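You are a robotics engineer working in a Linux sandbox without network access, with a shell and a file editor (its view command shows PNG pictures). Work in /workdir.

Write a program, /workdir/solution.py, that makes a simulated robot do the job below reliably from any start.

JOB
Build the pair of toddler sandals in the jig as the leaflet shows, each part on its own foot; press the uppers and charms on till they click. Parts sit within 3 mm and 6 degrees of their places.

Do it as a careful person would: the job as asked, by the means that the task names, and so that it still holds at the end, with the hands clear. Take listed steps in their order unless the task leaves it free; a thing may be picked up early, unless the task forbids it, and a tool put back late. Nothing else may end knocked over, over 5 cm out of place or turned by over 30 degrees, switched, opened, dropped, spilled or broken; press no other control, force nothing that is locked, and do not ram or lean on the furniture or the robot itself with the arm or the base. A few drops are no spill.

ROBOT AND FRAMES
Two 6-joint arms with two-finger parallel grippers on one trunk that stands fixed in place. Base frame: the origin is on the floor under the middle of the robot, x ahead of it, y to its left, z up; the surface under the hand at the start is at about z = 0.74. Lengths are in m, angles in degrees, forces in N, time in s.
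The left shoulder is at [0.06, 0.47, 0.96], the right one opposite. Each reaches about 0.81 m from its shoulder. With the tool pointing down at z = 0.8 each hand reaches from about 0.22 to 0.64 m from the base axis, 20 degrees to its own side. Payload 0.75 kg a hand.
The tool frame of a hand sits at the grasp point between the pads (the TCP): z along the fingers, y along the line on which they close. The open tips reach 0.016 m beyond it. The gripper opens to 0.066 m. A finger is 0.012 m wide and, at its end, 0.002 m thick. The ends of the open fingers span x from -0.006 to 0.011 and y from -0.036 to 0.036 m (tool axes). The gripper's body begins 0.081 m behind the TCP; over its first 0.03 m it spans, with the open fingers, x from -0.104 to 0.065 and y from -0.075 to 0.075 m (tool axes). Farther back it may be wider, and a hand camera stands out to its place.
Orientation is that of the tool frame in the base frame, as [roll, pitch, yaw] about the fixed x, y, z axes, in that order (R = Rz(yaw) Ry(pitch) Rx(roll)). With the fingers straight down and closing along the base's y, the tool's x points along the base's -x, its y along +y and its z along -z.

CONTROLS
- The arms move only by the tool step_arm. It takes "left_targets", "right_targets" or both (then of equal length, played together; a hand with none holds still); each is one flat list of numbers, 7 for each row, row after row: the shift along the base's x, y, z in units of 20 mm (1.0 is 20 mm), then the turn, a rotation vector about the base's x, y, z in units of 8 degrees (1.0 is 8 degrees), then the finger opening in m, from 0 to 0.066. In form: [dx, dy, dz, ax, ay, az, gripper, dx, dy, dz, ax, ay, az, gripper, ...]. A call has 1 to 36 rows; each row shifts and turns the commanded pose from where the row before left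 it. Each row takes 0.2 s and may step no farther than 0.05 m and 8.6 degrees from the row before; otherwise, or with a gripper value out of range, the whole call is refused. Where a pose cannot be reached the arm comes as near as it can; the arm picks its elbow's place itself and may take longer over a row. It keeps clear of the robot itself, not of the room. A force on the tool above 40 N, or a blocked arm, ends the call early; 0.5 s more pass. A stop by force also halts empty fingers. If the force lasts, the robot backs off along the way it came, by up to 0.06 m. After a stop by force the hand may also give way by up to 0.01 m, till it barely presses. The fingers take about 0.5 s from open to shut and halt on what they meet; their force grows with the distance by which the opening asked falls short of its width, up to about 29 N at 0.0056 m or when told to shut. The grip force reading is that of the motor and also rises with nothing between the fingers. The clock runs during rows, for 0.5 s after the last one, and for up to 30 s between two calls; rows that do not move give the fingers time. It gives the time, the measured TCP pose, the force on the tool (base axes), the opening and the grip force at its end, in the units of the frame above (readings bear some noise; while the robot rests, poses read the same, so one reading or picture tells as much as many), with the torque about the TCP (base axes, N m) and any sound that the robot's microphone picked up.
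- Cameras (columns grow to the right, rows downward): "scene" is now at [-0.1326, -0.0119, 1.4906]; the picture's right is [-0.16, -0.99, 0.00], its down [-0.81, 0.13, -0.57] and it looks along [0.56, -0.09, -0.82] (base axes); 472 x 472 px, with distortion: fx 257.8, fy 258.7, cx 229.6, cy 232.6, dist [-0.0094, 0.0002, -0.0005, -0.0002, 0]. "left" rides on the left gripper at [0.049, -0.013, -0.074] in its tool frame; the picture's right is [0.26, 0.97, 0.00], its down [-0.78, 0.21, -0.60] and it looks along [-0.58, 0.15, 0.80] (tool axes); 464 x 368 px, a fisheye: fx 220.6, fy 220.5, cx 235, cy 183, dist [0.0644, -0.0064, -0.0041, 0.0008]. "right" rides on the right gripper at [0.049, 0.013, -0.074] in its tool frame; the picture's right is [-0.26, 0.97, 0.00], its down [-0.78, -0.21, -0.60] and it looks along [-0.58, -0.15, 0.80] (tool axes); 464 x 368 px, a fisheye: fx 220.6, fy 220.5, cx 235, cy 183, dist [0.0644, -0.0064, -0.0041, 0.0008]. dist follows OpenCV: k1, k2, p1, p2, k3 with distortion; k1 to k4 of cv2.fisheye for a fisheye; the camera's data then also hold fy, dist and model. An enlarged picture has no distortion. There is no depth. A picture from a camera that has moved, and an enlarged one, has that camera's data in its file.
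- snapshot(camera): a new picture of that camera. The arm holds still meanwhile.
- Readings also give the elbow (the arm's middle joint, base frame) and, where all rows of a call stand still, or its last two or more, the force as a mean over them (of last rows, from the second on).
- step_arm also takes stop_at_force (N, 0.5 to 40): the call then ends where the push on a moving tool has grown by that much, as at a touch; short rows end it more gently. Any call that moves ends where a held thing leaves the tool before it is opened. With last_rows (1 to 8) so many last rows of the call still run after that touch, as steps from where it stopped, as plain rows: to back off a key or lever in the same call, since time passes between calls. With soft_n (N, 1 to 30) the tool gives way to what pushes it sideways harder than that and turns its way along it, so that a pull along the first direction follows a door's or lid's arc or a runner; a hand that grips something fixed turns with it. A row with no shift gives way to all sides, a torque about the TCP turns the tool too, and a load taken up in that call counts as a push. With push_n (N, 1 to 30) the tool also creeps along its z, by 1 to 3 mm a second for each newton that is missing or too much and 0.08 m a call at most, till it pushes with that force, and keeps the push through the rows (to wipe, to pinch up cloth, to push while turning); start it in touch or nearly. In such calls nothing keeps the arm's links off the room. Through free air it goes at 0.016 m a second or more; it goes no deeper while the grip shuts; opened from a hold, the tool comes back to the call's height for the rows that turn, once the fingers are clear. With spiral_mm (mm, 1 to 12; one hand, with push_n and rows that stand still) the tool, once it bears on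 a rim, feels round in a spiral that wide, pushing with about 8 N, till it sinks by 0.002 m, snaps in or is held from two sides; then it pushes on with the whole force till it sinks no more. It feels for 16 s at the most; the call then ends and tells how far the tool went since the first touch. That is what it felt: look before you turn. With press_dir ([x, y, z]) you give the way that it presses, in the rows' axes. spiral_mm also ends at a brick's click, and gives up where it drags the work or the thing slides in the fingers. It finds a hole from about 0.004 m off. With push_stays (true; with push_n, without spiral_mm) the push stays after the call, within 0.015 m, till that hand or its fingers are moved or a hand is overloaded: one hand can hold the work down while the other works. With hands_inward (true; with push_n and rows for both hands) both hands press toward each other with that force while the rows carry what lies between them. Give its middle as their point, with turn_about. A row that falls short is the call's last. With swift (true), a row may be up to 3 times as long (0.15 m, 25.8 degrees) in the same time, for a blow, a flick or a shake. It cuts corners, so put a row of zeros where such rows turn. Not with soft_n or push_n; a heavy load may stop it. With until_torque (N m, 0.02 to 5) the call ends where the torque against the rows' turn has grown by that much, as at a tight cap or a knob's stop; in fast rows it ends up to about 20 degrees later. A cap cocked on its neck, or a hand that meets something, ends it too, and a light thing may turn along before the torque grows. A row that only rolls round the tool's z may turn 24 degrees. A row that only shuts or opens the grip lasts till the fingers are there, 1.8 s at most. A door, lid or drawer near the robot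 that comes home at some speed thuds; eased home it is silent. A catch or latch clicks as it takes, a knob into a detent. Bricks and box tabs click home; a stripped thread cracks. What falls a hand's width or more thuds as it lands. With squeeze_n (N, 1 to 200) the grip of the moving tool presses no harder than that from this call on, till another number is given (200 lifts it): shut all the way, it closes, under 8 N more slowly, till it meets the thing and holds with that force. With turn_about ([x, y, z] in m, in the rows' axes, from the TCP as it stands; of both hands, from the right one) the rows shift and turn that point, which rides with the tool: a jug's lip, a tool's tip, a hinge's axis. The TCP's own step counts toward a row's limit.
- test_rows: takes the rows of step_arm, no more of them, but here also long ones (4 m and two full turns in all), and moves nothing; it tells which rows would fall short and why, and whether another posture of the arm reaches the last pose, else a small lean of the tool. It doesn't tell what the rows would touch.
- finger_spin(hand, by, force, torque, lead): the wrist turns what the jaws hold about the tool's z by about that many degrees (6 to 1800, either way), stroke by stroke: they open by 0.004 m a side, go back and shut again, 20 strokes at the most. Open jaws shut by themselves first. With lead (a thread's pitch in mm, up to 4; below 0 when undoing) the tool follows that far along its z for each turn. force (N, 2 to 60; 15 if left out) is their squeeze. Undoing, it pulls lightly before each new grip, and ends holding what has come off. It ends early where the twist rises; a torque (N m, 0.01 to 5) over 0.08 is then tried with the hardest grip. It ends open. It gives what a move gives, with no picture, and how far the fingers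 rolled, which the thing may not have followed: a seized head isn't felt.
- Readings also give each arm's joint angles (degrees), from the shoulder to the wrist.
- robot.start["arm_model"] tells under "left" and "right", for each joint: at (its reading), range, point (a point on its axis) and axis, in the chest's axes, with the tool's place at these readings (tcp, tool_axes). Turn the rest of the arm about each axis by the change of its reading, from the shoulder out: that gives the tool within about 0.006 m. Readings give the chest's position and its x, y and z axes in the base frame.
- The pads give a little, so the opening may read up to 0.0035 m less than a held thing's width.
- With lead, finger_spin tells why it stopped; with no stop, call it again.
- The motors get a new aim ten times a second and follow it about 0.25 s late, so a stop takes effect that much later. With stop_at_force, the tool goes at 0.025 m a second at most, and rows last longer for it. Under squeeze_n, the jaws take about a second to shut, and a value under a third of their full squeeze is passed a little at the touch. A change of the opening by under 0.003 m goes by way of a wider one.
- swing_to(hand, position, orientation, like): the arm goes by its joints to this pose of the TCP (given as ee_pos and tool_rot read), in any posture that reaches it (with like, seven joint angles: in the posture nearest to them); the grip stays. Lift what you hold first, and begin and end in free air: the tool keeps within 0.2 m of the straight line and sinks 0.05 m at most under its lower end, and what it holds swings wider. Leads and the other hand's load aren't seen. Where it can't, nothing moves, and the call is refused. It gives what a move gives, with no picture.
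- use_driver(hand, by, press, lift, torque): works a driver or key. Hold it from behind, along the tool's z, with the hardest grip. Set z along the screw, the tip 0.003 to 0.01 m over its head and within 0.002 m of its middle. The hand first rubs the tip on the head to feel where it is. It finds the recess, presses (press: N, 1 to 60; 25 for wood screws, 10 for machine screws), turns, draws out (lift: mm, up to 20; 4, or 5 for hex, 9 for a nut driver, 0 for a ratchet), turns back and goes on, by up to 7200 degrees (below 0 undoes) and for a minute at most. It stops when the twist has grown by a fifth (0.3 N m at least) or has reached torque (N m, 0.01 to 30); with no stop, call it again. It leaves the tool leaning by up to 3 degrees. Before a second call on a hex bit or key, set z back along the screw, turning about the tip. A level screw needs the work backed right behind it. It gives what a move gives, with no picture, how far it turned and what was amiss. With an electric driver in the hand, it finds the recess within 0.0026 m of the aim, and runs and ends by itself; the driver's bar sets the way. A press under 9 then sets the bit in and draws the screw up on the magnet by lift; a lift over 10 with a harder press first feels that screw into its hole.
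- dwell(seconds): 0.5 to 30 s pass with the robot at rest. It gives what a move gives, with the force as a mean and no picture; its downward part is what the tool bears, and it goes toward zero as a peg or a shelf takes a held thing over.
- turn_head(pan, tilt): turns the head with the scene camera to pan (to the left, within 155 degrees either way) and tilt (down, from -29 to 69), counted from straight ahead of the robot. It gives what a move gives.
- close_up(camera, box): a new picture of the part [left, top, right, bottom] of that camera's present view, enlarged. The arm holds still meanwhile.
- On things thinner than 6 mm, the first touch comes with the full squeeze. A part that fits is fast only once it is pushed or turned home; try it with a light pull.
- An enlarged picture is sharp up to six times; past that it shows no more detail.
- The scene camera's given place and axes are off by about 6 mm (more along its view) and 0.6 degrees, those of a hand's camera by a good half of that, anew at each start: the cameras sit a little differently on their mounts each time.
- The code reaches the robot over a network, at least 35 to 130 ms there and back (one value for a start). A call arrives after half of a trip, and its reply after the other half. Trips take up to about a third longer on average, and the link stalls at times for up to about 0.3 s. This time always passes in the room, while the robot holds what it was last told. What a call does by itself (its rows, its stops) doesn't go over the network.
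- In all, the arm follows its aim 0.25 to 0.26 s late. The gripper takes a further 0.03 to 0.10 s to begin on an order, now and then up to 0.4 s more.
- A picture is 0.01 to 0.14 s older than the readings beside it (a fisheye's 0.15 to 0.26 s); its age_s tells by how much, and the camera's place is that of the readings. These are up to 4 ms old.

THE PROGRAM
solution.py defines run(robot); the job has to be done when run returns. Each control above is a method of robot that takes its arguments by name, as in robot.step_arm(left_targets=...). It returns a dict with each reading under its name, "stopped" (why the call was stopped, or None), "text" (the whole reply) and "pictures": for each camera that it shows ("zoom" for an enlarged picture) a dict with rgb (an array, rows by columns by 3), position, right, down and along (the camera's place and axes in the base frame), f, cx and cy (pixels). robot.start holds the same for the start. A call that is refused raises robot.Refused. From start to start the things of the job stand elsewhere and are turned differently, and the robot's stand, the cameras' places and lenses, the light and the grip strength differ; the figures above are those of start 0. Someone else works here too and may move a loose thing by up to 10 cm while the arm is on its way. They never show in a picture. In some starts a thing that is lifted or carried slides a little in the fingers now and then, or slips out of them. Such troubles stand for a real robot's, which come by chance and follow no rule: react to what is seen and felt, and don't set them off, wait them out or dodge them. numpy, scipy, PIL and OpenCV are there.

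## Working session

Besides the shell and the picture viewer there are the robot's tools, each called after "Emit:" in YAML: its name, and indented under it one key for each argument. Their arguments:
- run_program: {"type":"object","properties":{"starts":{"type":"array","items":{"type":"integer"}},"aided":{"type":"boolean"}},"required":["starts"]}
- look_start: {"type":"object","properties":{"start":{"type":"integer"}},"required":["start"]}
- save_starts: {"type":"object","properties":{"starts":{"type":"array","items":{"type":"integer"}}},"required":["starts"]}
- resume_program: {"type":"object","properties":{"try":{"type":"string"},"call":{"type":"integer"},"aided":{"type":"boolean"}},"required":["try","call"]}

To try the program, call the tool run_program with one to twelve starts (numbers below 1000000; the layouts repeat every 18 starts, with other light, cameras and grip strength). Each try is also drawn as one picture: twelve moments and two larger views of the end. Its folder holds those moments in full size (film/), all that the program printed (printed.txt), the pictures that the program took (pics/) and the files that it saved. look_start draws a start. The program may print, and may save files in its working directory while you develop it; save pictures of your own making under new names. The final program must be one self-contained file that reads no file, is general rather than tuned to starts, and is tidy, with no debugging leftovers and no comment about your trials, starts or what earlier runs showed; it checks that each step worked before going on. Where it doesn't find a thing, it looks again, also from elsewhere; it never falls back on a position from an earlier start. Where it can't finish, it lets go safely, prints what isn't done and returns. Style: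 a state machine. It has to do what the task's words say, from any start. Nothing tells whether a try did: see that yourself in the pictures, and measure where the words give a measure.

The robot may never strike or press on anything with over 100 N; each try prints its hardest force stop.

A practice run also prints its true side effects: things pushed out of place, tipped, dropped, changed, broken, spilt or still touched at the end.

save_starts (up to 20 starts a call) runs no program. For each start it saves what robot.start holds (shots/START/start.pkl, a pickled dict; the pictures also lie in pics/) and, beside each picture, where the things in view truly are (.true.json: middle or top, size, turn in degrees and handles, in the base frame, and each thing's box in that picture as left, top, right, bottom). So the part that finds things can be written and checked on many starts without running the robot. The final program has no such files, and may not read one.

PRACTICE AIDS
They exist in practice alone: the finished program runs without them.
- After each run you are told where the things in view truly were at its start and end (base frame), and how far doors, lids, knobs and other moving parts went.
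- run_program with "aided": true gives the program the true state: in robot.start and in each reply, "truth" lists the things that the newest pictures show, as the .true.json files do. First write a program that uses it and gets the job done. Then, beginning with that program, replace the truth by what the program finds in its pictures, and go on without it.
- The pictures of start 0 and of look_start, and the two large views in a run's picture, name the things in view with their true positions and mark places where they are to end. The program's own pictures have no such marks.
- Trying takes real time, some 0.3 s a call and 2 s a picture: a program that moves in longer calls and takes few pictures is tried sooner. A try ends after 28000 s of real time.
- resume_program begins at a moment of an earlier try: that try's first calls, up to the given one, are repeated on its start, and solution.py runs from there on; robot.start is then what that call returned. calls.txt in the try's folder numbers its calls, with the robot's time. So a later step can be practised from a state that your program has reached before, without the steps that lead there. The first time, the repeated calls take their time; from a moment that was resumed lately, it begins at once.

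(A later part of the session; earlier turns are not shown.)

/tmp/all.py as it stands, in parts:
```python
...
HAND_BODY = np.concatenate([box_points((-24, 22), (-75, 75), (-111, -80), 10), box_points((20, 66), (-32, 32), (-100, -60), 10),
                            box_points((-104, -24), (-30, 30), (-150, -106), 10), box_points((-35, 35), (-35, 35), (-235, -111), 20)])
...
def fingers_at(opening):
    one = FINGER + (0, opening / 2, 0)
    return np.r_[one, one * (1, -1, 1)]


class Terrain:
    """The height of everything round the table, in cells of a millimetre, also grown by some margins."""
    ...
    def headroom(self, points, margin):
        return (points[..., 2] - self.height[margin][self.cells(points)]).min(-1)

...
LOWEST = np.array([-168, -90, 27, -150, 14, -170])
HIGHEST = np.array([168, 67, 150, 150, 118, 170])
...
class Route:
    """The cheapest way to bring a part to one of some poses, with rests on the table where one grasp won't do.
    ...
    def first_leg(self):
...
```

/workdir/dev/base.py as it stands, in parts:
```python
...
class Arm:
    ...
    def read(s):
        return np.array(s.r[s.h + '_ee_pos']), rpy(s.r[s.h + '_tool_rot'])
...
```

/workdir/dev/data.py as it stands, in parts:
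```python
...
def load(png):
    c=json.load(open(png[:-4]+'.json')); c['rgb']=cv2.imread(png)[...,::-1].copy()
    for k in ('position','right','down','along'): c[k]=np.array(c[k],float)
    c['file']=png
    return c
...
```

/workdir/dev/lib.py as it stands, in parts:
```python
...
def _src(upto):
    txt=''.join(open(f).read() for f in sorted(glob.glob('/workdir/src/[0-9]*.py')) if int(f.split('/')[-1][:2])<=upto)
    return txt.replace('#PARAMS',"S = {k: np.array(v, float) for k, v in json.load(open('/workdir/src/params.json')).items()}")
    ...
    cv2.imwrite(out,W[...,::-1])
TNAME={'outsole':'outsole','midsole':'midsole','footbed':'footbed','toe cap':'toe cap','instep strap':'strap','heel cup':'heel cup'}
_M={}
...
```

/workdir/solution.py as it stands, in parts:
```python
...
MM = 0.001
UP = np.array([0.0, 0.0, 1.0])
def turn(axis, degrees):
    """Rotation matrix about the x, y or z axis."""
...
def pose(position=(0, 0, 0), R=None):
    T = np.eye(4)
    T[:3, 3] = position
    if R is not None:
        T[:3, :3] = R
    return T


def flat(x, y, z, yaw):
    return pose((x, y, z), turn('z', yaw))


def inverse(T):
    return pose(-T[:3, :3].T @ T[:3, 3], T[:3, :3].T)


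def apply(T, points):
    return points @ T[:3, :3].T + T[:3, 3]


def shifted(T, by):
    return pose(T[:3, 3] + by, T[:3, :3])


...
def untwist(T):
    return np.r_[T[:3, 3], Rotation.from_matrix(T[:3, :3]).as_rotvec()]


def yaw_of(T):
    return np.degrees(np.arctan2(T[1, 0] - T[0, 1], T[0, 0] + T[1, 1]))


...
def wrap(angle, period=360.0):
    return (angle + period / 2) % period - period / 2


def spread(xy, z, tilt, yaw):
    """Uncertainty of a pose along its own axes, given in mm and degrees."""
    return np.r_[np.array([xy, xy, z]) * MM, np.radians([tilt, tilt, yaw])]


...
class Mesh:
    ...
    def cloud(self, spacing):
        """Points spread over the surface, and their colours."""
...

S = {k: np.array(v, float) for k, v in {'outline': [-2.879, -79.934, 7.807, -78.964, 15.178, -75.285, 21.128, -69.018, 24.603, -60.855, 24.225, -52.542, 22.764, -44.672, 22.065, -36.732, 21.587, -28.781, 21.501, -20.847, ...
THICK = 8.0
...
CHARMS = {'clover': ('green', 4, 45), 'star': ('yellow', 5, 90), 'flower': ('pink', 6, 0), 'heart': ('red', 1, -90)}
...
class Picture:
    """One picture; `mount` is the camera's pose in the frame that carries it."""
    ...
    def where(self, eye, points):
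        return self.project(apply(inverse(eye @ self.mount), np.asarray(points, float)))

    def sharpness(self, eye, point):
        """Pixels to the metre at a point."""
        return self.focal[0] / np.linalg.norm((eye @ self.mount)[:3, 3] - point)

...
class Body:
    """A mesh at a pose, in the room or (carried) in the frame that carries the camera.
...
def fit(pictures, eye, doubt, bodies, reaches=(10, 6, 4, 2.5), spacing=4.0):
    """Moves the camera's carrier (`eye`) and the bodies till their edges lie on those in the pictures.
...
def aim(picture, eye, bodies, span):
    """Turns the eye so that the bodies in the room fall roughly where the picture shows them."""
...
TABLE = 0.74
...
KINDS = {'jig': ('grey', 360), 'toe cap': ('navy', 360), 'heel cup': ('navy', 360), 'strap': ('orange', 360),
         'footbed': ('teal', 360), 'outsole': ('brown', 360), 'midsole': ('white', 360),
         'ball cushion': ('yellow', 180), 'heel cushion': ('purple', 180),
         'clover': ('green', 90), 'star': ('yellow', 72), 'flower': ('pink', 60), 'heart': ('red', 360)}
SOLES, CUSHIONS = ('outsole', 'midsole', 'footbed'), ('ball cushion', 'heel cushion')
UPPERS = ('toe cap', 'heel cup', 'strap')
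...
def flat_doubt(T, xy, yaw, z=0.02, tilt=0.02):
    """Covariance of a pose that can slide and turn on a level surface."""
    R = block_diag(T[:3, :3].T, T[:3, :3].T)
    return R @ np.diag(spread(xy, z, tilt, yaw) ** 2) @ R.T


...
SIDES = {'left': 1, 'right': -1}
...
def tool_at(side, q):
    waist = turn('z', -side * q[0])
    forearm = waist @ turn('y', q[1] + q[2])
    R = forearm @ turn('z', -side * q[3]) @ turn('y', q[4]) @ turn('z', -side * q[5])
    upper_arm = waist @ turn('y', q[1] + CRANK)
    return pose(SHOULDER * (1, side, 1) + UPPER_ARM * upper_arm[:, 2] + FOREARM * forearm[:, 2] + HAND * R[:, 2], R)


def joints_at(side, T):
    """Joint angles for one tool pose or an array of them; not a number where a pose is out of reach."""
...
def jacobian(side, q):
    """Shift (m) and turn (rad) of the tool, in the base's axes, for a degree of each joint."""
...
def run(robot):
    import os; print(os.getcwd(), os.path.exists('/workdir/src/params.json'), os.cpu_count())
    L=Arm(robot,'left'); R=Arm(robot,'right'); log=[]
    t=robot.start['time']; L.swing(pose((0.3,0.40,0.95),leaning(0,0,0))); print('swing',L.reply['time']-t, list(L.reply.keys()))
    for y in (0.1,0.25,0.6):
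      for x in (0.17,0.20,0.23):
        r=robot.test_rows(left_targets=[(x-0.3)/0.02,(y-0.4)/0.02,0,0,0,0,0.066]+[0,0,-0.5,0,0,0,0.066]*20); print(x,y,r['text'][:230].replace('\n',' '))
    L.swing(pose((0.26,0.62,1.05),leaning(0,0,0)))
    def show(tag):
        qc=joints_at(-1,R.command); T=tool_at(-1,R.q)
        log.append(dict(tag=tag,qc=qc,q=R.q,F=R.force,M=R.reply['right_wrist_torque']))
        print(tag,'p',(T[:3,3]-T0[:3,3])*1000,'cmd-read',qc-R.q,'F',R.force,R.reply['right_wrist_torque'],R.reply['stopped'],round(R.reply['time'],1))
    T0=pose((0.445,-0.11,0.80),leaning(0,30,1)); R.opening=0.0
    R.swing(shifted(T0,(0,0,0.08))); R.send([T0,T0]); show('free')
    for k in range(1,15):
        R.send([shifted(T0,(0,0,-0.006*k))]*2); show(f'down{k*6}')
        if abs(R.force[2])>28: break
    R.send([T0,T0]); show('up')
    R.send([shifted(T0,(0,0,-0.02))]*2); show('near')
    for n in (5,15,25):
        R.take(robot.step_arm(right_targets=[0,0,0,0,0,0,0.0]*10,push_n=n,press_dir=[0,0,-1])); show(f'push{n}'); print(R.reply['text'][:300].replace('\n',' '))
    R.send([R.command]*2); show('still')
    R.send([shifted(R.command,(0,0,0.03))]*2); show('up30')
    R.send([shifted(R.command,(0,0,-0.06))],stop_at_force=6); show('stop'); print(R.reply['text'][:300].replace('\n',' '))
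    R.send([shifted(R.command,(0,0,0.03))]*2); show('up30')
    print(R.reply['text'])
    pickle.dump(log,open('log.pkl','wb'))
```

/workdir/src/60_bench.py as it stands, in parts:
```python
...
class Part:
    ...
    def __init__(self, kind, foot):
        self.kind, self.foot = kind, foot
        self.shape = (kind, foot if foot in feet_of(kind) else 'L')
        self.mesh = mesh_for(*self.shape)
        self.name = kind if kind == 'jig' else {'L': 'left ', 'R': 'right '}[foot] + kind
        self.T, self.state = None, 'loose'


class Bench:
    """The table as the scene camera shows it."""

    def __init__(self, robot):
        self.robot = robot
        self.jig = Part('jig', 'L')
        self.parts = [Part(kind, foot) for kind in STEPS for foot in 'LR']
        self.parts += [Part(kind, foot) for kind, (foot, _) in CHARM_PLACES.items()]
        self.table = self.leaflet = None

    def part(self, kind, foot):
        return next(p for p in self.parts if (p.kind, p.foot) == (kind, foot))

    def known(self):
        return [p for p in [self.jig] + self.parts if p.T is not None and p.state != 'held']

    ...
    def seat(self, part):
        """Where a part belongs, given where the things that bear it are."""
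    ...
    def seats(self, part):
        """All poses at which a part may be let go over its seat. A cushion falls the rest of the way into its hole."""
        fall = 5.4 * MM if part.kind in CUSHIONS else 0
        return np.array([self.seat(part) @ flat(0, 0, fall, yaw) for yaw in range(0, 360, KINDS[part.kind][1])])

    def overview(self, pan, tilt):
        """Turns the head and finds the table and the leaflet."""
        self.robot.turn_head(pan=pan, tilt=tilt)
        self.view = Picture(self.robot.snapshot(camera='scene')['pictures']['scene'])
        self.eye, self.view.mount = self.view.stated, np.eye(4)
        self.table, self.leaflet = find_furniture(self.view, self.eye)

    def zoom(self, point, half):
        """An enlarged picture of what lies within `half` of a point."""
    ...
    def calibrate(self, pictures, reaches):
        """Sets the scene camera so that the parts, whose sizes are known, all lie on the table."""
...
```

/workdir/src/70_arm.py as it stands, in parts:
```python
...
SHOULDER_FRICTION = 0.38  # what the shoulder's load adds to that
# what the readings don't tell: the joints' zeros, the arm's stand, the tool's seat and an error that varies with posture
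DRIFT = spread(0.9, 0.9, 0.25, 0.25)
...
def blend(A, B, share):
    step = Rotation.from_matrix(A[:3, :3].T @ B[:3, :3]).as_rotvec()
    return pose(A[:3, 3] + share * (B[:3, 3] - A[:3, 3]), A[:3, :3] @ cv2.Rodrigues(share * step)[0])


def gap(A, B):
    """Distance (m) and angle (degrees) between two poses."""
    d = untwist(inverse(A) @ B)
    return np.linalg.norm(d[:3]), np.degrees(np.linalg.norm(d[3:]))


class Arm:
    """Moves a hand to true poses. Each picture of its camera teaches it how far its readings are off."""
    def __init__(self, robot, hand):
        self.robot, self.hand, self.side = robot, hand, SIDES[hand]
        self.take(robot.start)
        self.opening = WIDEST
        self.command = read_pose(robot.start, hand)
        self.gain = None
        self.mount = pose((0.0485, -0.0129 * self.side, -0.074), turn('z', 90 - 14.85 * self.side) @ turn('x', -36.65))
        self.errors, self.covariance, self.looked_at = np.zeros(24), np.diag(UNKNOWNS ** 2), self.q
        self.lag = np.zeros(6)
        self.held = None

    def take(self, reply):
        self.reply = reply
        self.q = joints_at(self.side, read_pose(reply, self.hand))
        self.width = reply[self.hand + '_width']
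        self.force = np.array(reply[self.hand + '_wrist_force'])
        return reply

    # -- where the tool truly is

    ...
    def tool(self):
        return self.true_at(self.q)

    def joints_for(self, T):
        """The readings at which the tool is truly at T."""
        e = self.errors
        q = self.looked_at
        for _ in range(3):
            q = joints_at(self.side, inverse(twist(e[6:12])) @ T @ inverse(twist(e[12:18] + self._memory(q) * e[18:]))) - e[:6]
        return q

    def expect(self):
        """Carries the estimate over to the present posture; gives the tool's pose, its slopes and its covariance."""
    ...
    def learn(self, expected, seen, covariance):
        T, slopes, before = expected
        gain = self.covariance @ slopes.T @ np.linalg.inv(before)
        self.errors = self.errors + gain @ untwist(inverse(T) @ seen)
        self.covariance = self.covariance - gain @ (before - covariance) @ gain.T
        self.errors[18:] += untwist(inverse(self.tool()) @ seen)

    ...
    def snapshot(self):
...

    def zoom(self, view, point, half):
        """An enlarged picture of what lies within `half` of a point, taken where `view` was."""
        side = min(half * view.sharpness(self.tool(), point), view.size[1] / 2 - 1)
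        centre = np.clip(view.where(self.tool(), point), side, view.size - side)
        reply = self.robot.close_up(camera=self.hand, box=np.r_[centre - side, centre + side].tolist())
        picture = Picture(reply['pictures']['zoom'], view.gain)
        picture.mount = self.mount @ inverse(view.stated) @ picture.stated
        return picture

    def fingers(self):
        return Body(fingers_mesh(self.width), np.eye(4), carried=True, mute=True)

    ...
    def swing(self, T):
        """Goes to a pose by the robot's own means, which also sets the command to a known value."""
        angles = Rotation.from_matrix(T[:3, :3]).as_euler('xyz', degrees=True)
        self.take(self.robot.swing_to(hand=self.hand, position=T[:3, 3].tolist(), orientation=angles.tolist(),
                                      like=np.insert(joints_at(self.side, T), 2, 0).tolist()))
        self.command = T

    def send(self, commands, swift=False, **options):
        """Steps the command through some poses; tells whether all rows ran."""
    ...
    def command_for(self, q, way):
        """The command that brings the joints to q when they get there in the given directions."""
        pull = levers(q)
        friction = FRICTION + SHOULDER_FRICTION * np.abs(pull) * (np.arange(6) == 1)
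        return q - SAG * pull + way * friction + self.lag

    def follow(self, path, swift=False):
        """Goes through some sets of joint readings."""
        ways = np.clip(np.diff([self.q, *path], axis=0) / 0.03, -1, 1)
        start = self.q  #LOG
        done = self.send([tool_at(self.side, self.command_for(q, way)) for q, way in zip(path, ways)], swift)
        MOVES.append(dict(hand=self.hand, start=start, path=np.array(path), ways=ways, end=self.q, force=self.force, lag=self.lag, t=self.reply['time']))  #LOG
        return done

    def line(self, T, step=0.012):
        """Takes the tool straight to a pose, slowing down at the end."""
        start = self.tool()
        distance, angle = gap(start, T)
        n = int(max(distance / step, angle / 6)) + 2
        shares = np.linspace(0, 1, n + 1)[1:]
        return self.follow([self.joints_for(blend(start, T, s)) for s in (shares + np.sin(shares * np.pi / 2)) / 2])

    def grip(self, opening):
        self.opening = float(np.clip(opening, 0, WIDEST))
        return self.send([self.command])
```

View /tmp/a.png

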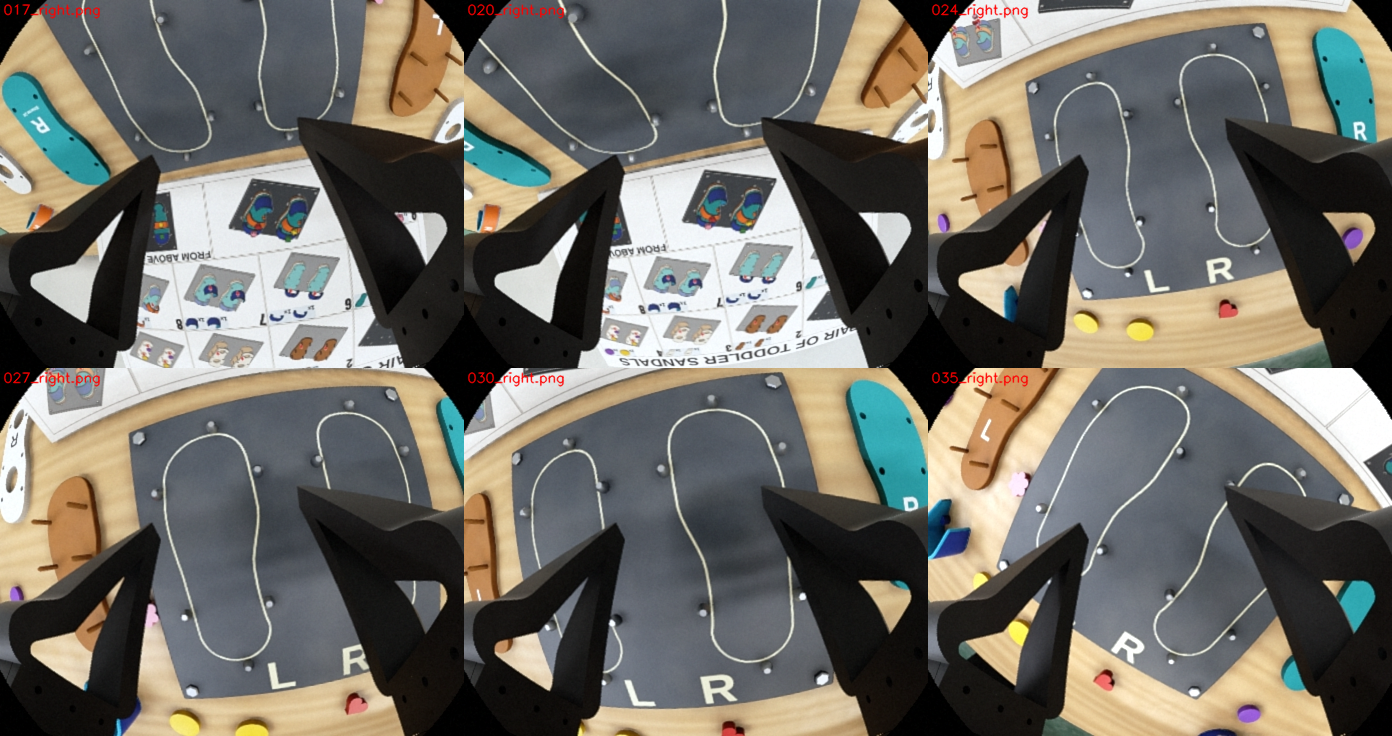

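```bash
cd /workdir; cat > src/90_job.py <<'E'


# ---------------------------------------------------------------- the job

HOVER = 0.06
# how far (mm) over its seat a part still clears the pins, pegs, stud or rim that it has to pass
ENTRY = {'outsole': 12, 'midsole': 26, 'footbed': 18, **dict.fromkeys(UPPERS, 10), **dict.fromkeys(CHARMS, 8),
         **dict.fromkeys(CUSHIONS, 6)}


def above(T, height):
    return shifted(T, UP * height)


class Job:
    """The state machine. Each state is a method that returns the next one."""

    def __init__(self, robot):
        self.bench = Bench(robot)
        self.arms = [Arm(robot, hand) for hand in SIDES]
        self.part = self.leg = self.arm = None

    def run(self):
        state = self.prepare
        while state:
            state = state()

    # -- skills

    def look(self, arm, focus=None):
        """Places the hand among the things round it by a picture, and finds how it holds its load."""
        view = arm.snapshot()
        expected = eye, _, doubt = arm.expect()
        parts = [p for p in self.bench.known() if np.linalg.norm(p.middle() - eye[:3, 3]) < 0.2 + p.mesh.radius]
        bodies = [Body(p.mesh, p.T, p.doubt(p is focus)) for p in parts]
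        carried = [arm.fingers()]
        sigma = np.sqrt(np.diag(doubt))
        blur = 220 * (sigma[:3].max() / 0.15 + sigma[3:].max())
        if arm.held:
            carried.append(Body(arm.held.mesh, arm.hold, None, carried=True, mute=True))
        if blur > 3.5:
            eye = aim(view, eye, bodies + carried, int(min(3 * blur, 70)))
        if arm.held:
            carried[1].mute, carried[1].doubt = False, arm.hold_doubt
        eye, covariance = fit([view], eye, doubt, bodies + carried, (14, 9, 6, 4, 2.5) if blur > 3.5 else (7, 4, 2.5))
        pictures = [view]
        small = arm.held or focus
        if small and small.mesh.radius < 0.02:
            T = eye @ carried[1].T if arm.held else bodies[parts.index(small)].T
            pictures.append(arm.zoom(view, eye, apply(T, small.mesh.middle), 0.03))
            eye, covariance = fit(pictures, eye, doubt, bodies + carried, (7, 4, 2.5))
        arm.learn(expected, eye, covariance)
        self.log_look(arm, pictures, expected, eye, parts, bodies, carried, focus, blur)  #LOG
        for part, body in zip(parts, bodies):
            part.seen, part.support = body.seen, body.support
            if body.support > 0.4:
                part.T = body.T
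        if arm.held:
            arm.hold, arm.held.support = carried[1].T, carried[1].support

    def travel(self, arm, T):
        """Takes a hand through free air, in an arc that clears what stands on the table."""
        terrain = Terrain(self.bench)
        hand = np.r_[HAND_BODY, fingers_at(arm.opening)[::5]]
        if arm.held:
            hand = np.r_[hand, apply(arm.hold, arm.held.mesh.cloud(4 * MM)[0])]
        start, end = arm.q, arm.joints_for(T)
        n = int(max(np.abs(end - start) / (9, 9, 9, 16, 16, 18))) + 3
        shares = np.linspace(0, 1, n + 1)
        shares = (shares + (1 - np.cos(np.pi * shares)) / 2) / 2
        tools = np.array([tool_at(arm.side, start + s * (end - start)) for s in shares])
        offset = (1 - shares)[:, None] * (arm.tool() - tools[0])[:3, 3] + shares[:, None] * (T - tools[-1])[:3, 3]
        best, room = None, -np.inf
        for back, rise in [(0, 0), (0, 0.02), (0, 0.05), (0.04, 0.02), (0.04, 0.06), (0, 0.1), (0.09, 0.04), (0.09, 0.1), (0.15, 0.1)]:
            arc = tools.copy()
            arc[:, :3, 3] += np.sqrt(np.abs(np.sin(np.pi * shares)))[:, None] * (-back, 0, rise)
            path = joints_at(arm.side, arc)
            if ((path > LOWEST - 4) & (path < HIGHEST + 2.5)).all():
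                clear = terrain.headroom(hand @ arc[:, :3, :3].transpose(0, 2, 1) + (arc[:, :3, 3] + offset)[:, None], 12)
                if clear[1:-1].min() > room:
                    best, room = path, clear[1:-1].min()
                if room > min(clear[0], clear[-1], 0.03) - 0.002:
                    break
        self.log('travel', arm.hand, n, 'room', round(room, 3), back, rise)  #LOG
        arm.lag = np.zeros(6)
        return best is not None and arm.follow([*best[1:], end], swift=True)

    def park(self, arm):
        if not arm.parked:
            arm.parked = self.travel(arm, pose((0.26, 0.62 * arm.side, 1.05), turn('y', 180)))

    def use(self, arm):
        for other in self.arms:
            if other is not arm:
                self.park(other)
        self.arm, arm.parked = arm, False

    # -- states

    def prepare(self):
        for arm in self.arms:
            arm.swing(pose((0.33, 0.40 * arm.side, 0.93), turn('y', 180)))
            arm.calibrate()
            arm.swing(pose((0.26, 0.62 * arm.side, 1.05), turn('y', 180)))
            arm.parked = True
        return self.survey

    def survey(self):
        self.bench.survey()
        return self.orient

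    def orient(self):
        """Each hand looks at the jig, to learn how far its readings are off."""
        for arm in self.arms:
            self.use(arm)
            x, y = self.bench.jig.T[:2, 3]
            for height, heading in ((0.16, -25), (0.11, -60)):
                R = turn('z', 180 + heading * arm.side) @ turn('y', 200)
                self.travel(arm, pose((x - 0.05, y * 0.5 + 0.1 * arm.side, TABLE + height), R))
                self.look(arm)
        return self.choose

    def choose(self):
        waiting = [p for p in self.bench.parts if p.state != 'placed']
        if not waiting:
            return self.finish
        self.part = waiting[0]
        self.leg = Route(self.bench, self.arms, self.part, self.bench.seats(self.part)).first_leg()
        if self.leg is None:
            return self.finish
        self.log('CHOOSE', self.part.name, self.leg.route)  #LOG
        return self.approach

    def approach(self):
        part, leg = self.part, self.leg
        self.use(leg.arm)
        arm = self.arm
        arm.opening = leg.wide
        self.travel(arm, above(part.T @ leg.grasp.T, HOVER))
        self.look(arm, part)
        return self.grasp

    def grasp(self):
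        part, leg, arm = self.part, self.leg, self.arm
        arm.line(above(part.T @ leg.grasp.T, 0.022 if part.kind in UPPERS else 0.012))
        self.look(arm, part)
        arm.line(part.T @ leg.grasp.T)
        self.log('at grasp', self.off(inverse(part.T @ leg.grasp.T) @ arm.tool()), arm.force)  #LOG
        arm.hold = inverse(arm.tool()) @ part.T
        arm.grip(0)
        self.log('gripped', arm.width, leg.grasp.width, arm.reply[arm.hand + '_grasp_force'])  #LOG
        arm.held, part.state = part, 'held'
        arm.hold_doubt = spread(1.5, 1.5, 2, 2)
        return self.lift

    def lift(self):
        arm = self.arm
        arm.line(above(arm.tool(), HOVER), step=0.02)
        return self.carry

    def carry(self):
        part, leg, arm = self.part, self.leg, self.arm
        self.travel(arm, above(leg.goal @ inverse(arm.hold), HOVER))
        self.look(arm)
        return self.align

    def goal(self):
        if not self.leg.final:
            return self.leg.goal
        return min(self.bench.seats(self.part), key=lambda T: gap(T, self.leg.goal)[1])

    def align(self):
        part, leg, arm = self.part, self.leg, self.arm
        height = ENTRY[part.kind] * MM if leg.final else 0.01
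        for _ in range(3):
            arm.line(above(self.goal() @ inverse(arm.hold), height))
            self.look(arm)
            miss = apply(arm.tool() @ arm.hold, part.mesh.vertices) - apply(above(self.goal(), height), part.mesh.vertices)
            self.log('align miss', np.abs(miss).max(0) / MM)  #LOG
            if np.linalg.norm(miss[:, :2], axis=1).max() < (0.7 if leg.final else 3) * MM:
                break
        return self.lower

    def lower(self):
        part, leg, arm = self.part, self.leg, self.arm
        target = self.goal() @ inverse(arm.hold)
        arm.line(target, step=0.005)
        self.log('lowered', (arm.tool() - target)[:3, 3] / MM, arm.force, arm.reply.get('sound'))  #LOG
        return self.press if leg.final and part.kind in UPPERS + tuple(CHARMS) else self.release

    def press(self):
        arm = self.arm
        q, T = arm.q, arm.tool()
        for force in (6, 12, 18, 24, 30):
            arm.press(q, force)
            self.log('press', force, (arm.tool() - T)[:3, 3] / MM, arm.force, arm.width, arm.sound)  #LOG
            if arm.sound:
                break
        arm.press(q, 0)
        return self.release

    def release(self):
        part, leg, arm = self.part, self.leg, self.arm
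        arm.grip(leg.ajar)
        arm.held = None
        part.T, part.state = self.bench.seat_near(part, self.goal()) if leg.final else leg.goal, 'placed' if leg.final else 'loose'
        arm.line(above(arm.tool(), HOVER), step=0.015)
        return self.inspect

    def inspect(self):
        part, arm = self.part, self.arm
        was = part.T
        self.look(arm, part)
        self.log('INSPECT', part.name, self.off(inverse(was) @ part.T), round(part.support, 2))  #LOG
        return self.choose

    def finish(self):
        for arm in self.arms:
            self.park(arm)


def run(robot):
    Job(robot).run()
E
python3 - <<'E'
import re
def sub(f,a,b):
    s=open(f).read(); assert s.count(a)==1,(f,a,s.count(a)); open(f,'w').write(s.replace(a,b))
f='/workdir/src/60_bench.py'
sub(f,"""        self.T, self.state = None, 'loose'
""","""        self.T, self.state = None, 'loose'
        self.seen, self.support = 0, 0.0

    def middle(self):
        return apply(self.T, self.mesh.middle)

    def doubt(self, in_focus):
        \"\"\"How far a new picture may correct its pose.\"\"\"
        if self.kind == 'jig':
            return None
        yaw = np.degrees(1 / (self.mesh.radius / MM))
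        if self.state == 'placed':
            return flat_doubt(self.T, 1.5, 2 * yaw, 1.5, yaw) if in_focus else flat_doubt(self.T, 0.4, 0.4 * yaw, 0.1, 0.1)
        return flat_doubt(self.T, 3, 3 * yaw) if in_focus else flat_doubt(self.T, 1, yaw)
""")
sub(f,"""    def overview(self""","""    def seat_near(self, part, T):
        return min((self.seat(part) @ flat(0, 0, 0, yaw) for yaw in range(0, 360, KINDS[part.kind][1])), key=lambda seat: gap(seat, T)[1])

    def overview(self""")
f='/workdir/src/70_arm.py'
sub(f,"        self.held = None\n","        self.held, self.hold, self.parked = None, None, False\n")
sub(f,"""    def zoom(self, view, point, half):
        \"\"\"An enlarged picture of what lies within `half` of a point, taken where `view` was.\"\"\"
        side = min(half * view.sharpness(self.tool(), point), view.size[1] / 2 - 1)
        centre = np.clip(view.where(self.tool(), point), side, view.size - side)
""","""    def zoom(self, view, eye, point, half):
        \"\"\"An enlarged picture of what lies within `half` of a point, taken where `view` was.\"\"\"
        side = min(half * view.sharpness(eye, point), view.size[1] / 2 - 1)
        centre = np.clip(view.where(eye, point), side, view.size - side)
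""")
sub(f,"""        self.force = np.array(reply[self.hand + '_wrist_force'])
""","""        self.force = np.array(reply[self.hand + '_wrist_force'])
        self.sound = [line for line in reply.get('text', '').split('\\n') if 'click' in line or 'sound' in line or 'heard' in line]
""")
sub(f,"""    def grip(self, opening):""","""    def press(self, q, force):
        \"\"\"Bears straight down with about this force on what the tool touches at the readings q.\"\"\"
        torque = np.degrees(jacobian(self.side, q)[2]) * -force
        command = self.command_for(q, np.clip(torque, -1, 1)) + np.degrees(torque / STIFFNESS)
        T = tool_at(self.side, command)
        return self.send([blend(self.command, T, 0.5), T, T])

    def grip(self, opening):""")
sub(f,"# what the readings don't tell","STIFFNESS = np.array([200, 270, 230, 60, 120, 25])  # N m to the radian\n# what the readings don't tell")
E
cat > dev/harness.py <<'E'
import pickle, glob, os, sys, traceback
np.set_printoptions(precision=2,suppress=True,linewidth=220)
MOVES=[]
cv2.setNumThreads(1)
TNAME={'instep strap':'strap'}
def _kind(name):
    if name.endswith('cushion'): return name,None
    if name.endswith('charm'): return name.split()[0],None
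    if name.split()[0] not in ('left','right'): return name,None
    k=name.split(' ',1)[1]; return TNAME.get(k,k),name[0].upper()
class Spy:
    def __init__(s,robot): s._r=robot; s.calls=0; s.start=robot.start; s.Refused=robot.Refused; s.time=robot.start['time']; s.truth=None; s.keys=set(robot.start); s.trail=[]
    def __getattr__(s,name):
        f=getattr(s._r,name)
        def g(**k):
            s.calls+=1; r=f(**k); s.time=r.get('time',s.time)
            if r.get('truth') is not None and r.get('pictures'): s.truth=r['truth']
            new=set(r)-s.keys
            if new: print('NEW KEYS',{n:str(r[n])[:100] for n in new}); s.keys|=new
            for l in r.get('text','').split('\n'):
                if any(w in l for w in ('click','sound','heard','thud','slip','left the')): print(f'   [{s.calls}] TEXT',l[:200])
            if r.get('stopped'): print(f'   [{s.calls}] STOP',r['stopped'])
            return r
        return g
class DevJob(Job):
    nlook=0
    def log(s,*a): print(f'[{s.spy.calls} {s.spy.time:.0f}s {time.time()-s.t0:.0f}r]',*a,flush=True)
    def off(s,D):
        d=untwist(D); return np.r_[d[:3]/MM,np.degrees(d[3:])]
    def true_of(s,p,T):
        tr=s.spy.truth
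        if not tr: return None
        if isinstance(tr,dict): tr=tr.get('things',tr)
        c=[t for t in tr if _kind(t['name'])[0]==p.kind and _kind(t['name'])[1] in (None,p.foot)]
        if not c: return None
        m=apply(T,p.mesh.middle); return min(c,key=lambda t:np.linalg.norm(np.array(t['centre'])-m))
    def vs_truth(s,p,T):
        t=s.true_of(p,T)
        if t is None: return ''
        m=apply(T,p.mesh.middle)
        return f"true-est {(np.array(t['centre'])-m)/MM} yaw {wrap(t['yaw']-yaw_of(T),KINDS[p.kind][1]):.1f} tilt {t['tilt']}"
    def log_look(s,arm,pictures,expected,eye,parts,bodies,carried,focus,blur):
        msg=f"look#{s.nlook} {arm.hand} blur {blur:.1f} d {s.off(inverse(expected[0])@eye)} "+' '.join(f"{p.foot}{p.kind[:4]}:{b.support:.2f}/{b.seen}" for p,b in zip(parts,bodies) if b.seen>10)
        if focus in parts:
            b=bodies[parts.index(focus)]; msg+=f"\n      focus moved {s.off(inverse(focus.T)@b.T)} {s.vs_truth(focus,b.T)}"
        if arm.held:
            b=carried[1]; msg+=f"\n      held {b.support:.2f}/{b.seen} moved {s.off(inverse(arm.hold)@b.T)} {s.vs_truth(arm.held,eye@b.T)}"
        s.log(msg)
        D=dict(pics=[{k:v for k,v in p.__dict__.items() if k not in('rgb','_maps')} for p in pictures],expected=expected,eye=eye,q=arm.q,hand=arm.hand,width=arm.width,truth=s.spy.truth,
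               parts=[(p.kind,p.foot,p.shape,p.state,p.T,b.T,b.doubt) for p,b in zip(parts,bodies)],focus=focus and (focus.kind,focus.foot),
               held=arm.held and (arm.held.shape,arm.hold,carried[1].T,carried[1].doubt),calls=s.spy.calls)
        os.makedirs('looks',exist_ok=True); pickle.dump(D,open(f'looks/{s.nlook:03d}.pkl','wb')); s.nlook+=1
    PLAIN=(np.ndarray,int,float,str,bool,type(None),np.floating,np.integer,np.bool_)
    def dump(s):
        pl=lambda o:{k:v for k,v in o.__dict__.items() if isinstance(v,s.PLAIN)}
        b=s.bench
        D=dict(time=s.spy.time,calls=s.spy.calls,job={k:v for k,v in pl(s).items() if k!='t0'},bench=pl(b),view={k:v for k,v in b.view.__dict__.items() if k!='_maps'},parts=[pl(p) for p in [b.jig]+b.parts],arms=[pl(a) for a in s.arms],
               pos=[a.reply[a.hand+'_ee_pos'] for a in s.arms],arm=s.arm and s.arm.hand)
        os.makedirs('states',exist_ok=True); pickle.dump(D,open(f'states/{s.spy.calls:04d}.pkl','wb')); pickle.dump(MOVES,open('moves.pkl','wb'))
    def restore(s,start):
        best=None
        for f in sorted(glob.glob('/workdir/runs/*/states/*.pkl'),key=os.path.getmtime)[::-1][:400]:
            D=pickle.load(open(f,'rb'))
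            e=abs(D['time']-start['time'])/1000+min(np.linalg.norm(np.subtract(p,start[h+'_ee_pos'])) for p,h in zip(D['pos'],SIDES) if h==(D['arm'] or 'left'))
            if best is None or e<best[0]-1e-9: best=(e,f,D)
        e,f,D=best; print('RESTORE',f,e); b=s.bench
        s.__dict__.update(D['job']); b.__dict__.update(D['bench']); b.view=Picture.__new__(Picture); b.view.__dict__.update(D['view'],_maps={})
        for p,d in zip([b.jig]+b.parts,D['parts']): p.__dict__.update(d)
        for a,d in zip(s.arms,D['arms']): a.__dict__.update(d); a.take(start)
        s.spy.calls=D['calls']; s.arm=next((a for a in s.arms if a.hand==D['arm']),None)
    def choose(s):
        s.dump()
        if STOP_AFTER and s.bench.part(*STOP_AFTER).state=='placed': return s.finish
        return Job.choose(s)
STOP_AFTER=None
def run(robot):
    spy=Spy(robot); job=DevJob(spy); job.spy=spy; job.t0=time.time()
    try:
        if robot.start['time']>0.5:
            job.restore(robot.start); job.prepare=job.choose
        job.run()
    except Exception: traceback.print_exc(file=sys.stdout)
    pickle.dump(MOVES,open('moves.pkl','wb'))
E
cat > dev/mk.py <<'E'
import sys,glob,json,numpy as np
# usage: mk.py upto extra files or =code lines...
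upto=int(sys.argv[1])
txt=''.join(open(f).read() for f in sorted(glob.glob('/workdir/src/[0-9]*.py')) if int(f.split('/')[-1][:2])<=upto)
P=json.load(open('/workdir/src/params.json'))
txt=txt.replace('#PARAMS','S = {k: np.array(v, float) for k, v in '+repr(P)+'.items()}')
for f in sys.argv[2:]: txt+='\n\n'+(f[1:]+'\n' if f[0]=='=' else open(f).read())
open('/workdir/solution.py','w').write(txt)
compile(txt,'solution.py','exec')
E
python3 dev/mk.py 99 dev/harness.py "=STOP_AFTER=('midsole','L')"; env | grep -i -E 'omp|blas|thread'
```

```text
(no output)
```

Emit:
run_program:
  starts: [0]
  aided: true

```text
start 0: the program ran to its end; ended at 3 s after 3 calls; force stops 0; side effects: none; picture: runs/010_start0/film.png
truly, at the start (base frame, m): left outsole middle [0.469, 0.074, 0.755], turned -89.0 degrees; left midsole middle [0.458, -0.425, 0.744], turned -94.0 degrees; left footbed middle [0.44, 0.287, 0.744], turned -90.0 degrees; heel cushion middle [0.453, 0.195, 0.744], turned 61.0 degrees; ball cushion middle [0.297, -0.048, 0.744], turned -149.0 degrees; right outsole middle [0.365, -0.563, 0.755], turned -19.0 degrees; right midsole middle [0.615, 0.168, 0.744], turned 86.0 degrees; right footbed middle [0.48, -0.295, 0.744], turned -92.0 degrees; heel cushion middle [0.351, -0.284, 0.744], turned -2.0 degrees; ball cushion middle [0.311, 0.011, 0.744], turned 110.0 degrees; left toe cap middle [0.316, -0.428, 0.757], turned -82.0 degrees; clover charm middle [0.264, -0.447, 0.744], turned 156.0 degrees; left instep strap middle [0.371, 0.41, 0.762], turned 98.0 degrees; star charm middle [0.264, 0.147, 0.744], turned -43.0 degrees; left heel cup middle [0.29, -0.292, 0.76], turned 110.0 degrees; right toe cap middle [0.276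, 0.229, 0.757], turned 2.0 degrees
truly, at the end (base frame, m): left outsole middle [0.469, 0.074, 0.755], turned -89.0 degrees; left midsole middle [0.458, -0.425, 0.744], turned -94.0 degrees; left footbed middle [0.44, 0.287, 0.744], turned -90.0 degrees; heel cushion middle [0.453, 0.195, 0.744], turned 61.0 degrees; ball cushion middle [0.297, -0.048, 0.744], turned -149.0 degrees; right outsole middle [0.365, -0.563, 0.755], turned -19.0 degrees; right midsole middle [0.615, 0.168, 0.744], turned 86.0 degrees; right footbed middle [0.48, -0.295, 0.744], turned -92.0 degrees; heel cushion middle [0.351, -0.284, 0.744], turned -2.0 degrees; ball cushion middle [0.311, 0.011, 0.744], turned 110.0 degrees; left toe cap middle [0.316, -0.428, 0.757], turned -82.0 degrees; clover charm middle [0.264, -0.447, 0.744], turned 156.0 degrees; left instep strap middle [0.371, 0.41, 0.762], turned 98.0 degrees; star charm middle [0.264, 0.147, 0.744], turned -43.0 degrees; left heel cup middle [0.29, -0.292, 0.76], turned 110.0 degrees; right toe cap middle [0.276, 0.229, 0.757], turned 2.0 degrees
NEW KEYS {"left joints allow a turn about the tool's z of": '[190.0, -160.0]', 'right_mean force': '[-1.95, -2.38, -1.27]', 'left_mean force': '[2.94, -1.19, -0.64]'}
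NEW KEYS {'taken': ''}
Traceback (most recent call last):
  File "solution.py", line 1792, in run
    job.run()
    ~~~~~~~^^
  File "solution.py", line 1512, in run
    state = state()
  File "solution.py", line 1589, in prepare
    arm.calibrate()
    ~~~~~~~~~~~~~^^
  File "solution.py", line 1153, in calibrate
    picture = self.snapshot()
  File "solution.py", line 1129, in snapshot
    data = self.take(self.robot.snapshot(camera=self.hand))['pictures'][self.hand]
           ~~~~~~~~~^^^^^^^^^^^^^^^^^^^^^^^^^^^^^^^^^^^^^^^
  File "solution.py", line 1082, in take
    self.q = joints_at(self.side, read_pose(reply, self.hand))
                                  ~~~~~~~~~^^^^^^^^^^^^^^^^^^
  File "solution.py", line 1052, in read_pose
    return pose(reply[hand + '_ee_pos'], Rotation.from_euler('xyz', reply[hand + '_tool_rot'], degrees=True).as_matrix())
                ~~~~~^^^^^^^^^^^^^^^^^^
KeyError: 'left_ee_pos'
```

```bash
cd /workdir; cat > dev/ed.py <<'E'
def sub(f,a,b,n=1):
    f='/workdir/src/'+f if not f.startswith('/') else f
    s=open(f).read(); assert s.count(a)==n,(f,a,s.count(a)); open(f,'w').write(s.replace(a,b))
E
python3 - <<'E'
exec(open('/workdir/dev/ed.py').read())
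sub('70_arm.py',"self.take(self.robot.snapshot(camera=self.hand))['pictures']","self.robot.snapshot(camera=self.hand)['pictures']")
sub('/workdir/dev/harness.py',"""        s.log(msg)
""","""        M=inverse(tool_at(arm.side,arm.q))@pictures[0].stated
        if not hasattr(arm,'M0'): arm.M0=M
        dd=s.off(M@inverse(arm.M0))
        if np.abs(dd[:3]).max()>0.35: msg+=f"\\n      crept {dd}"
        s.log(msg)
""")
E
python3 dev/mk.py 99 dev/harness.py "=STOP_AFTER=('midsole','L')"
```

```text
(no output)
```

Emit:
run_program:
  starts: [0]
  aided: true

```text
start 0: the program ran to its end; ended at 160 s after 128 calls; force stops 0; side effects: none; picture: runs/011_start0/film.png
truly, at the start (base frame, m): left outsole middle [0.469, 0.074, 0.755], turned -89.0 degrees; left midsole middle [0.458, -0.425, 0.744], turned -94.0 degrees; left footbed middle [0.44, 0.287, 0.744], turned -90.0 degrees; heel cushion middle [0.453, 0.195, 0.744], turned 61.0 degrees; ball cushion middle [0.297, -0.048, 0.744], turned -149.0 degrees; right outsole middle [0.365, -0.563, 0.755], turned -19.0 degrees; right midsole middle [0.615, 0.168, 0.744], turned 86.0 degrees; right footbed middle [0.48, -0.295, 0.744], turned -92.0 degrees; heel cushion middle [0.351, -0.284, 0.744], turned -2.0 degrees; ball cushion middle [0.311, 0.011, 0.744], turned 110.0 degrees; left toe cap middle [0.316, -0.428, 0.757], turned -82.0 degrees; clover charm middle [0.264, -0.447, 0.744], turned 156.0 degrees; left instep strap middle [0.371, 0.41, 0.762], turned 98.0 degrees; star charm middle [0.264, 0.147, 0.744], turned -43.0 degrees; left heel cup middle [0.29, -0.292, 0.76], turned 110.0 degrees; right toe cap middle [0.276, 0.229, 0.757], turned 2.0 degrees
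truly, at the end (base frame, m): left outsole middle [0.46, -0.053, 0.765], turned -90.0 degrees; left midsole middle [0.461, -0.053, 0.762], turned -90.0 degrees; left footbed middle [0.44, 0.287, 0.744], turned -90.0 degrees; heel cushion middle [0.453, 0.195, 0.744], turned 61.0 degrees; ball cushion middle [0.297, -0.048, 0.744], turned -149.0 degrees; right outsole middle [0.46, -0.167, 0.765], turned -90.0 degrees; right midsole middle [0.615, 0.168, 0.744], turned 86.0 degrees; right footbed middle [0.48, -0.295, 0.744], turned -92.0 degrees; heel cushion middle [0.351, -0.284, 0.744], turned -2.0 degrees; ball cushion middle [0.311, 0.011, 0.744], turned 110.0 degrees; left toe cap middle [0.316, -0.428, 0.757], turned -82.0 degrees; clover charm middle [0.264, -0.447, 0.744], turned 156.0 degrees; left instep strap middle [0.371, 0.41, 0.762], turned 98.0 degrees; star charm middle [0.264, 0.147, 0.744], turned -43.0 degrees; left heel cup middle [0.29, -0.292, 0.76], turned 110.0 degrees; right toe cap middle [0.276, 0.229, 0.757], turned 2.0 degrees
.01  0.18  0.05] Ljig:0.00/16 Lmids:0.99/251 Rfoot:0.76/116 Rstra:0.75/101
      focus moved [-0.44 -0.41  0.    0.   -0.   -0.25] true-est [-10.99   5.17  -0.03] yaw 0.3 tilt 0
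      crept [-1.58  0.66 -0.1   0.12 -0.07 -0.01]
[112 138s 203r] look#24 right blur 2.3 d [0.22 0.02 0.18 0.01 0.03 0.06] Lmids:1.00/322 Rfoot:0.63/70 Rstra:0.81/111
      focus moved [-0.06 -0.04 -0.   -0.   -0.   -0.06] true-est [-10.96   5.11  -0.03] yaw 0.3 tilt 0
      crept [-1.54  0.49 -0.27  0.1  -0.12  0.01]
[113 139s 204r] at grasp [ 0.59  0.26 -0.39  0.09  0.33  0.04] [-3.2 -0.5  1.5]
[114 141s 206r] gripped 0.0491 0.04881551554515029 29.1
[115 142s 207r] travel right 9 room 0.047 0.04 0.02
[117 145s 212r] look#25 right blur 3.5 d [ 0.22  0.44 -0.01  0.28  0.03 -0.16] Ljig:0.87/187 Routs:0.97/76 Rfoot:0.81/75 Rflow:0.88/26
      held 0.83/326 moved [-0.62 -0.22 -0.22 -0.44 -0.42 -0.09] true-est [-8.53  3.77 -0.71] yaw 0.1 tilt 0
      crept [-1.56  0.37 -0.45  0.16 -0.07 -0.01]
[119 147s 216r] look#26 right blur 1.5 d [ 0.54  0.06  0.45  0.07  0.1  -0.01] Ljig:0.80/177 Routs:0.99/88 Rfoot:0.77/47 Rflow:0.81/31
      held 0.83/323 moved [-0.02 -0.02  0.02 -0.04  0.1   0.04] true-est [-8.89  4.02 -0.42] yaw 0.3 tilt 1
      crept [-1.32  0.42 -0.12  0.16 -0.01 -0.02]
[119 147s 217r] align miss [0.79 0.81 1.41]
[121 149s 220r] look#27 right blur 1.1 d [-0.21  0.02 -0.16  0.05 -0.01  0.  ] Ljig:0.76/181 Routs:0.98/89 Rfoot:0.76/45 Rflow:0.83/30
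      held 0.85/323 moved [ 0.   -0.    0.   -0.01  0.01  0.  ] true-est [-9.46  3.73 -0.97] yaw 0.2 tilt 0
      crept [-1.55  0.33 -0.59  0.15 -0.07  0.04]
[121 149s 220r] align miss [0.22 1.54 0.76]
[123 151s 224r] look#28 right blur 1.0 d [ 0.04  0.1  -0.02 -0.01  0.01 -0.03] Ljig:0.79/183 Routs:0.99/90 Rfoot:0.74/46 Rflow:0.83/29
      held 0.85/323 moved [-0.01  0.01  0.    0.   -0.01  0.02] true-est [-9.36  3.75 -0.41] yaw 0.3 tilt 0
      crept [-1.62  0.44 -0.27  0.12 -0.02 -0.03]
[123 151s 224r] align miss [1.3  1.49 1.55]
[124 153s 226r] lowered [0.22 0.94 1.66] [-0.8 -0.5  2. ] None
[127 156s 231r] look#29 right blur 1.1 d [-0.16  0.23 -0.49  0.02 -0.11  0.02] Ljig:0.81/274 Louts:0.89/37 Routs:0.97/78 Lmids:1.00/230 Rfoot:0.78/64 Rflow:0.85/26
      focus moved [-0.62  0.19  1.47 -0.05 -0.28  0.02] true-est [-8.73  3.89 -0.92] yaw -0.6 tilt 0
      crept [-1.76  0.77 -1.11  0.1  -0.09  0.02]
[127 156s 231r] INSPECT left midsole [-0.62  0.19  1.47 -0.05 -0.28  0.02] 1.0
[127 156s 231r] travel right 12 room 0.085 0.09 0.04
```

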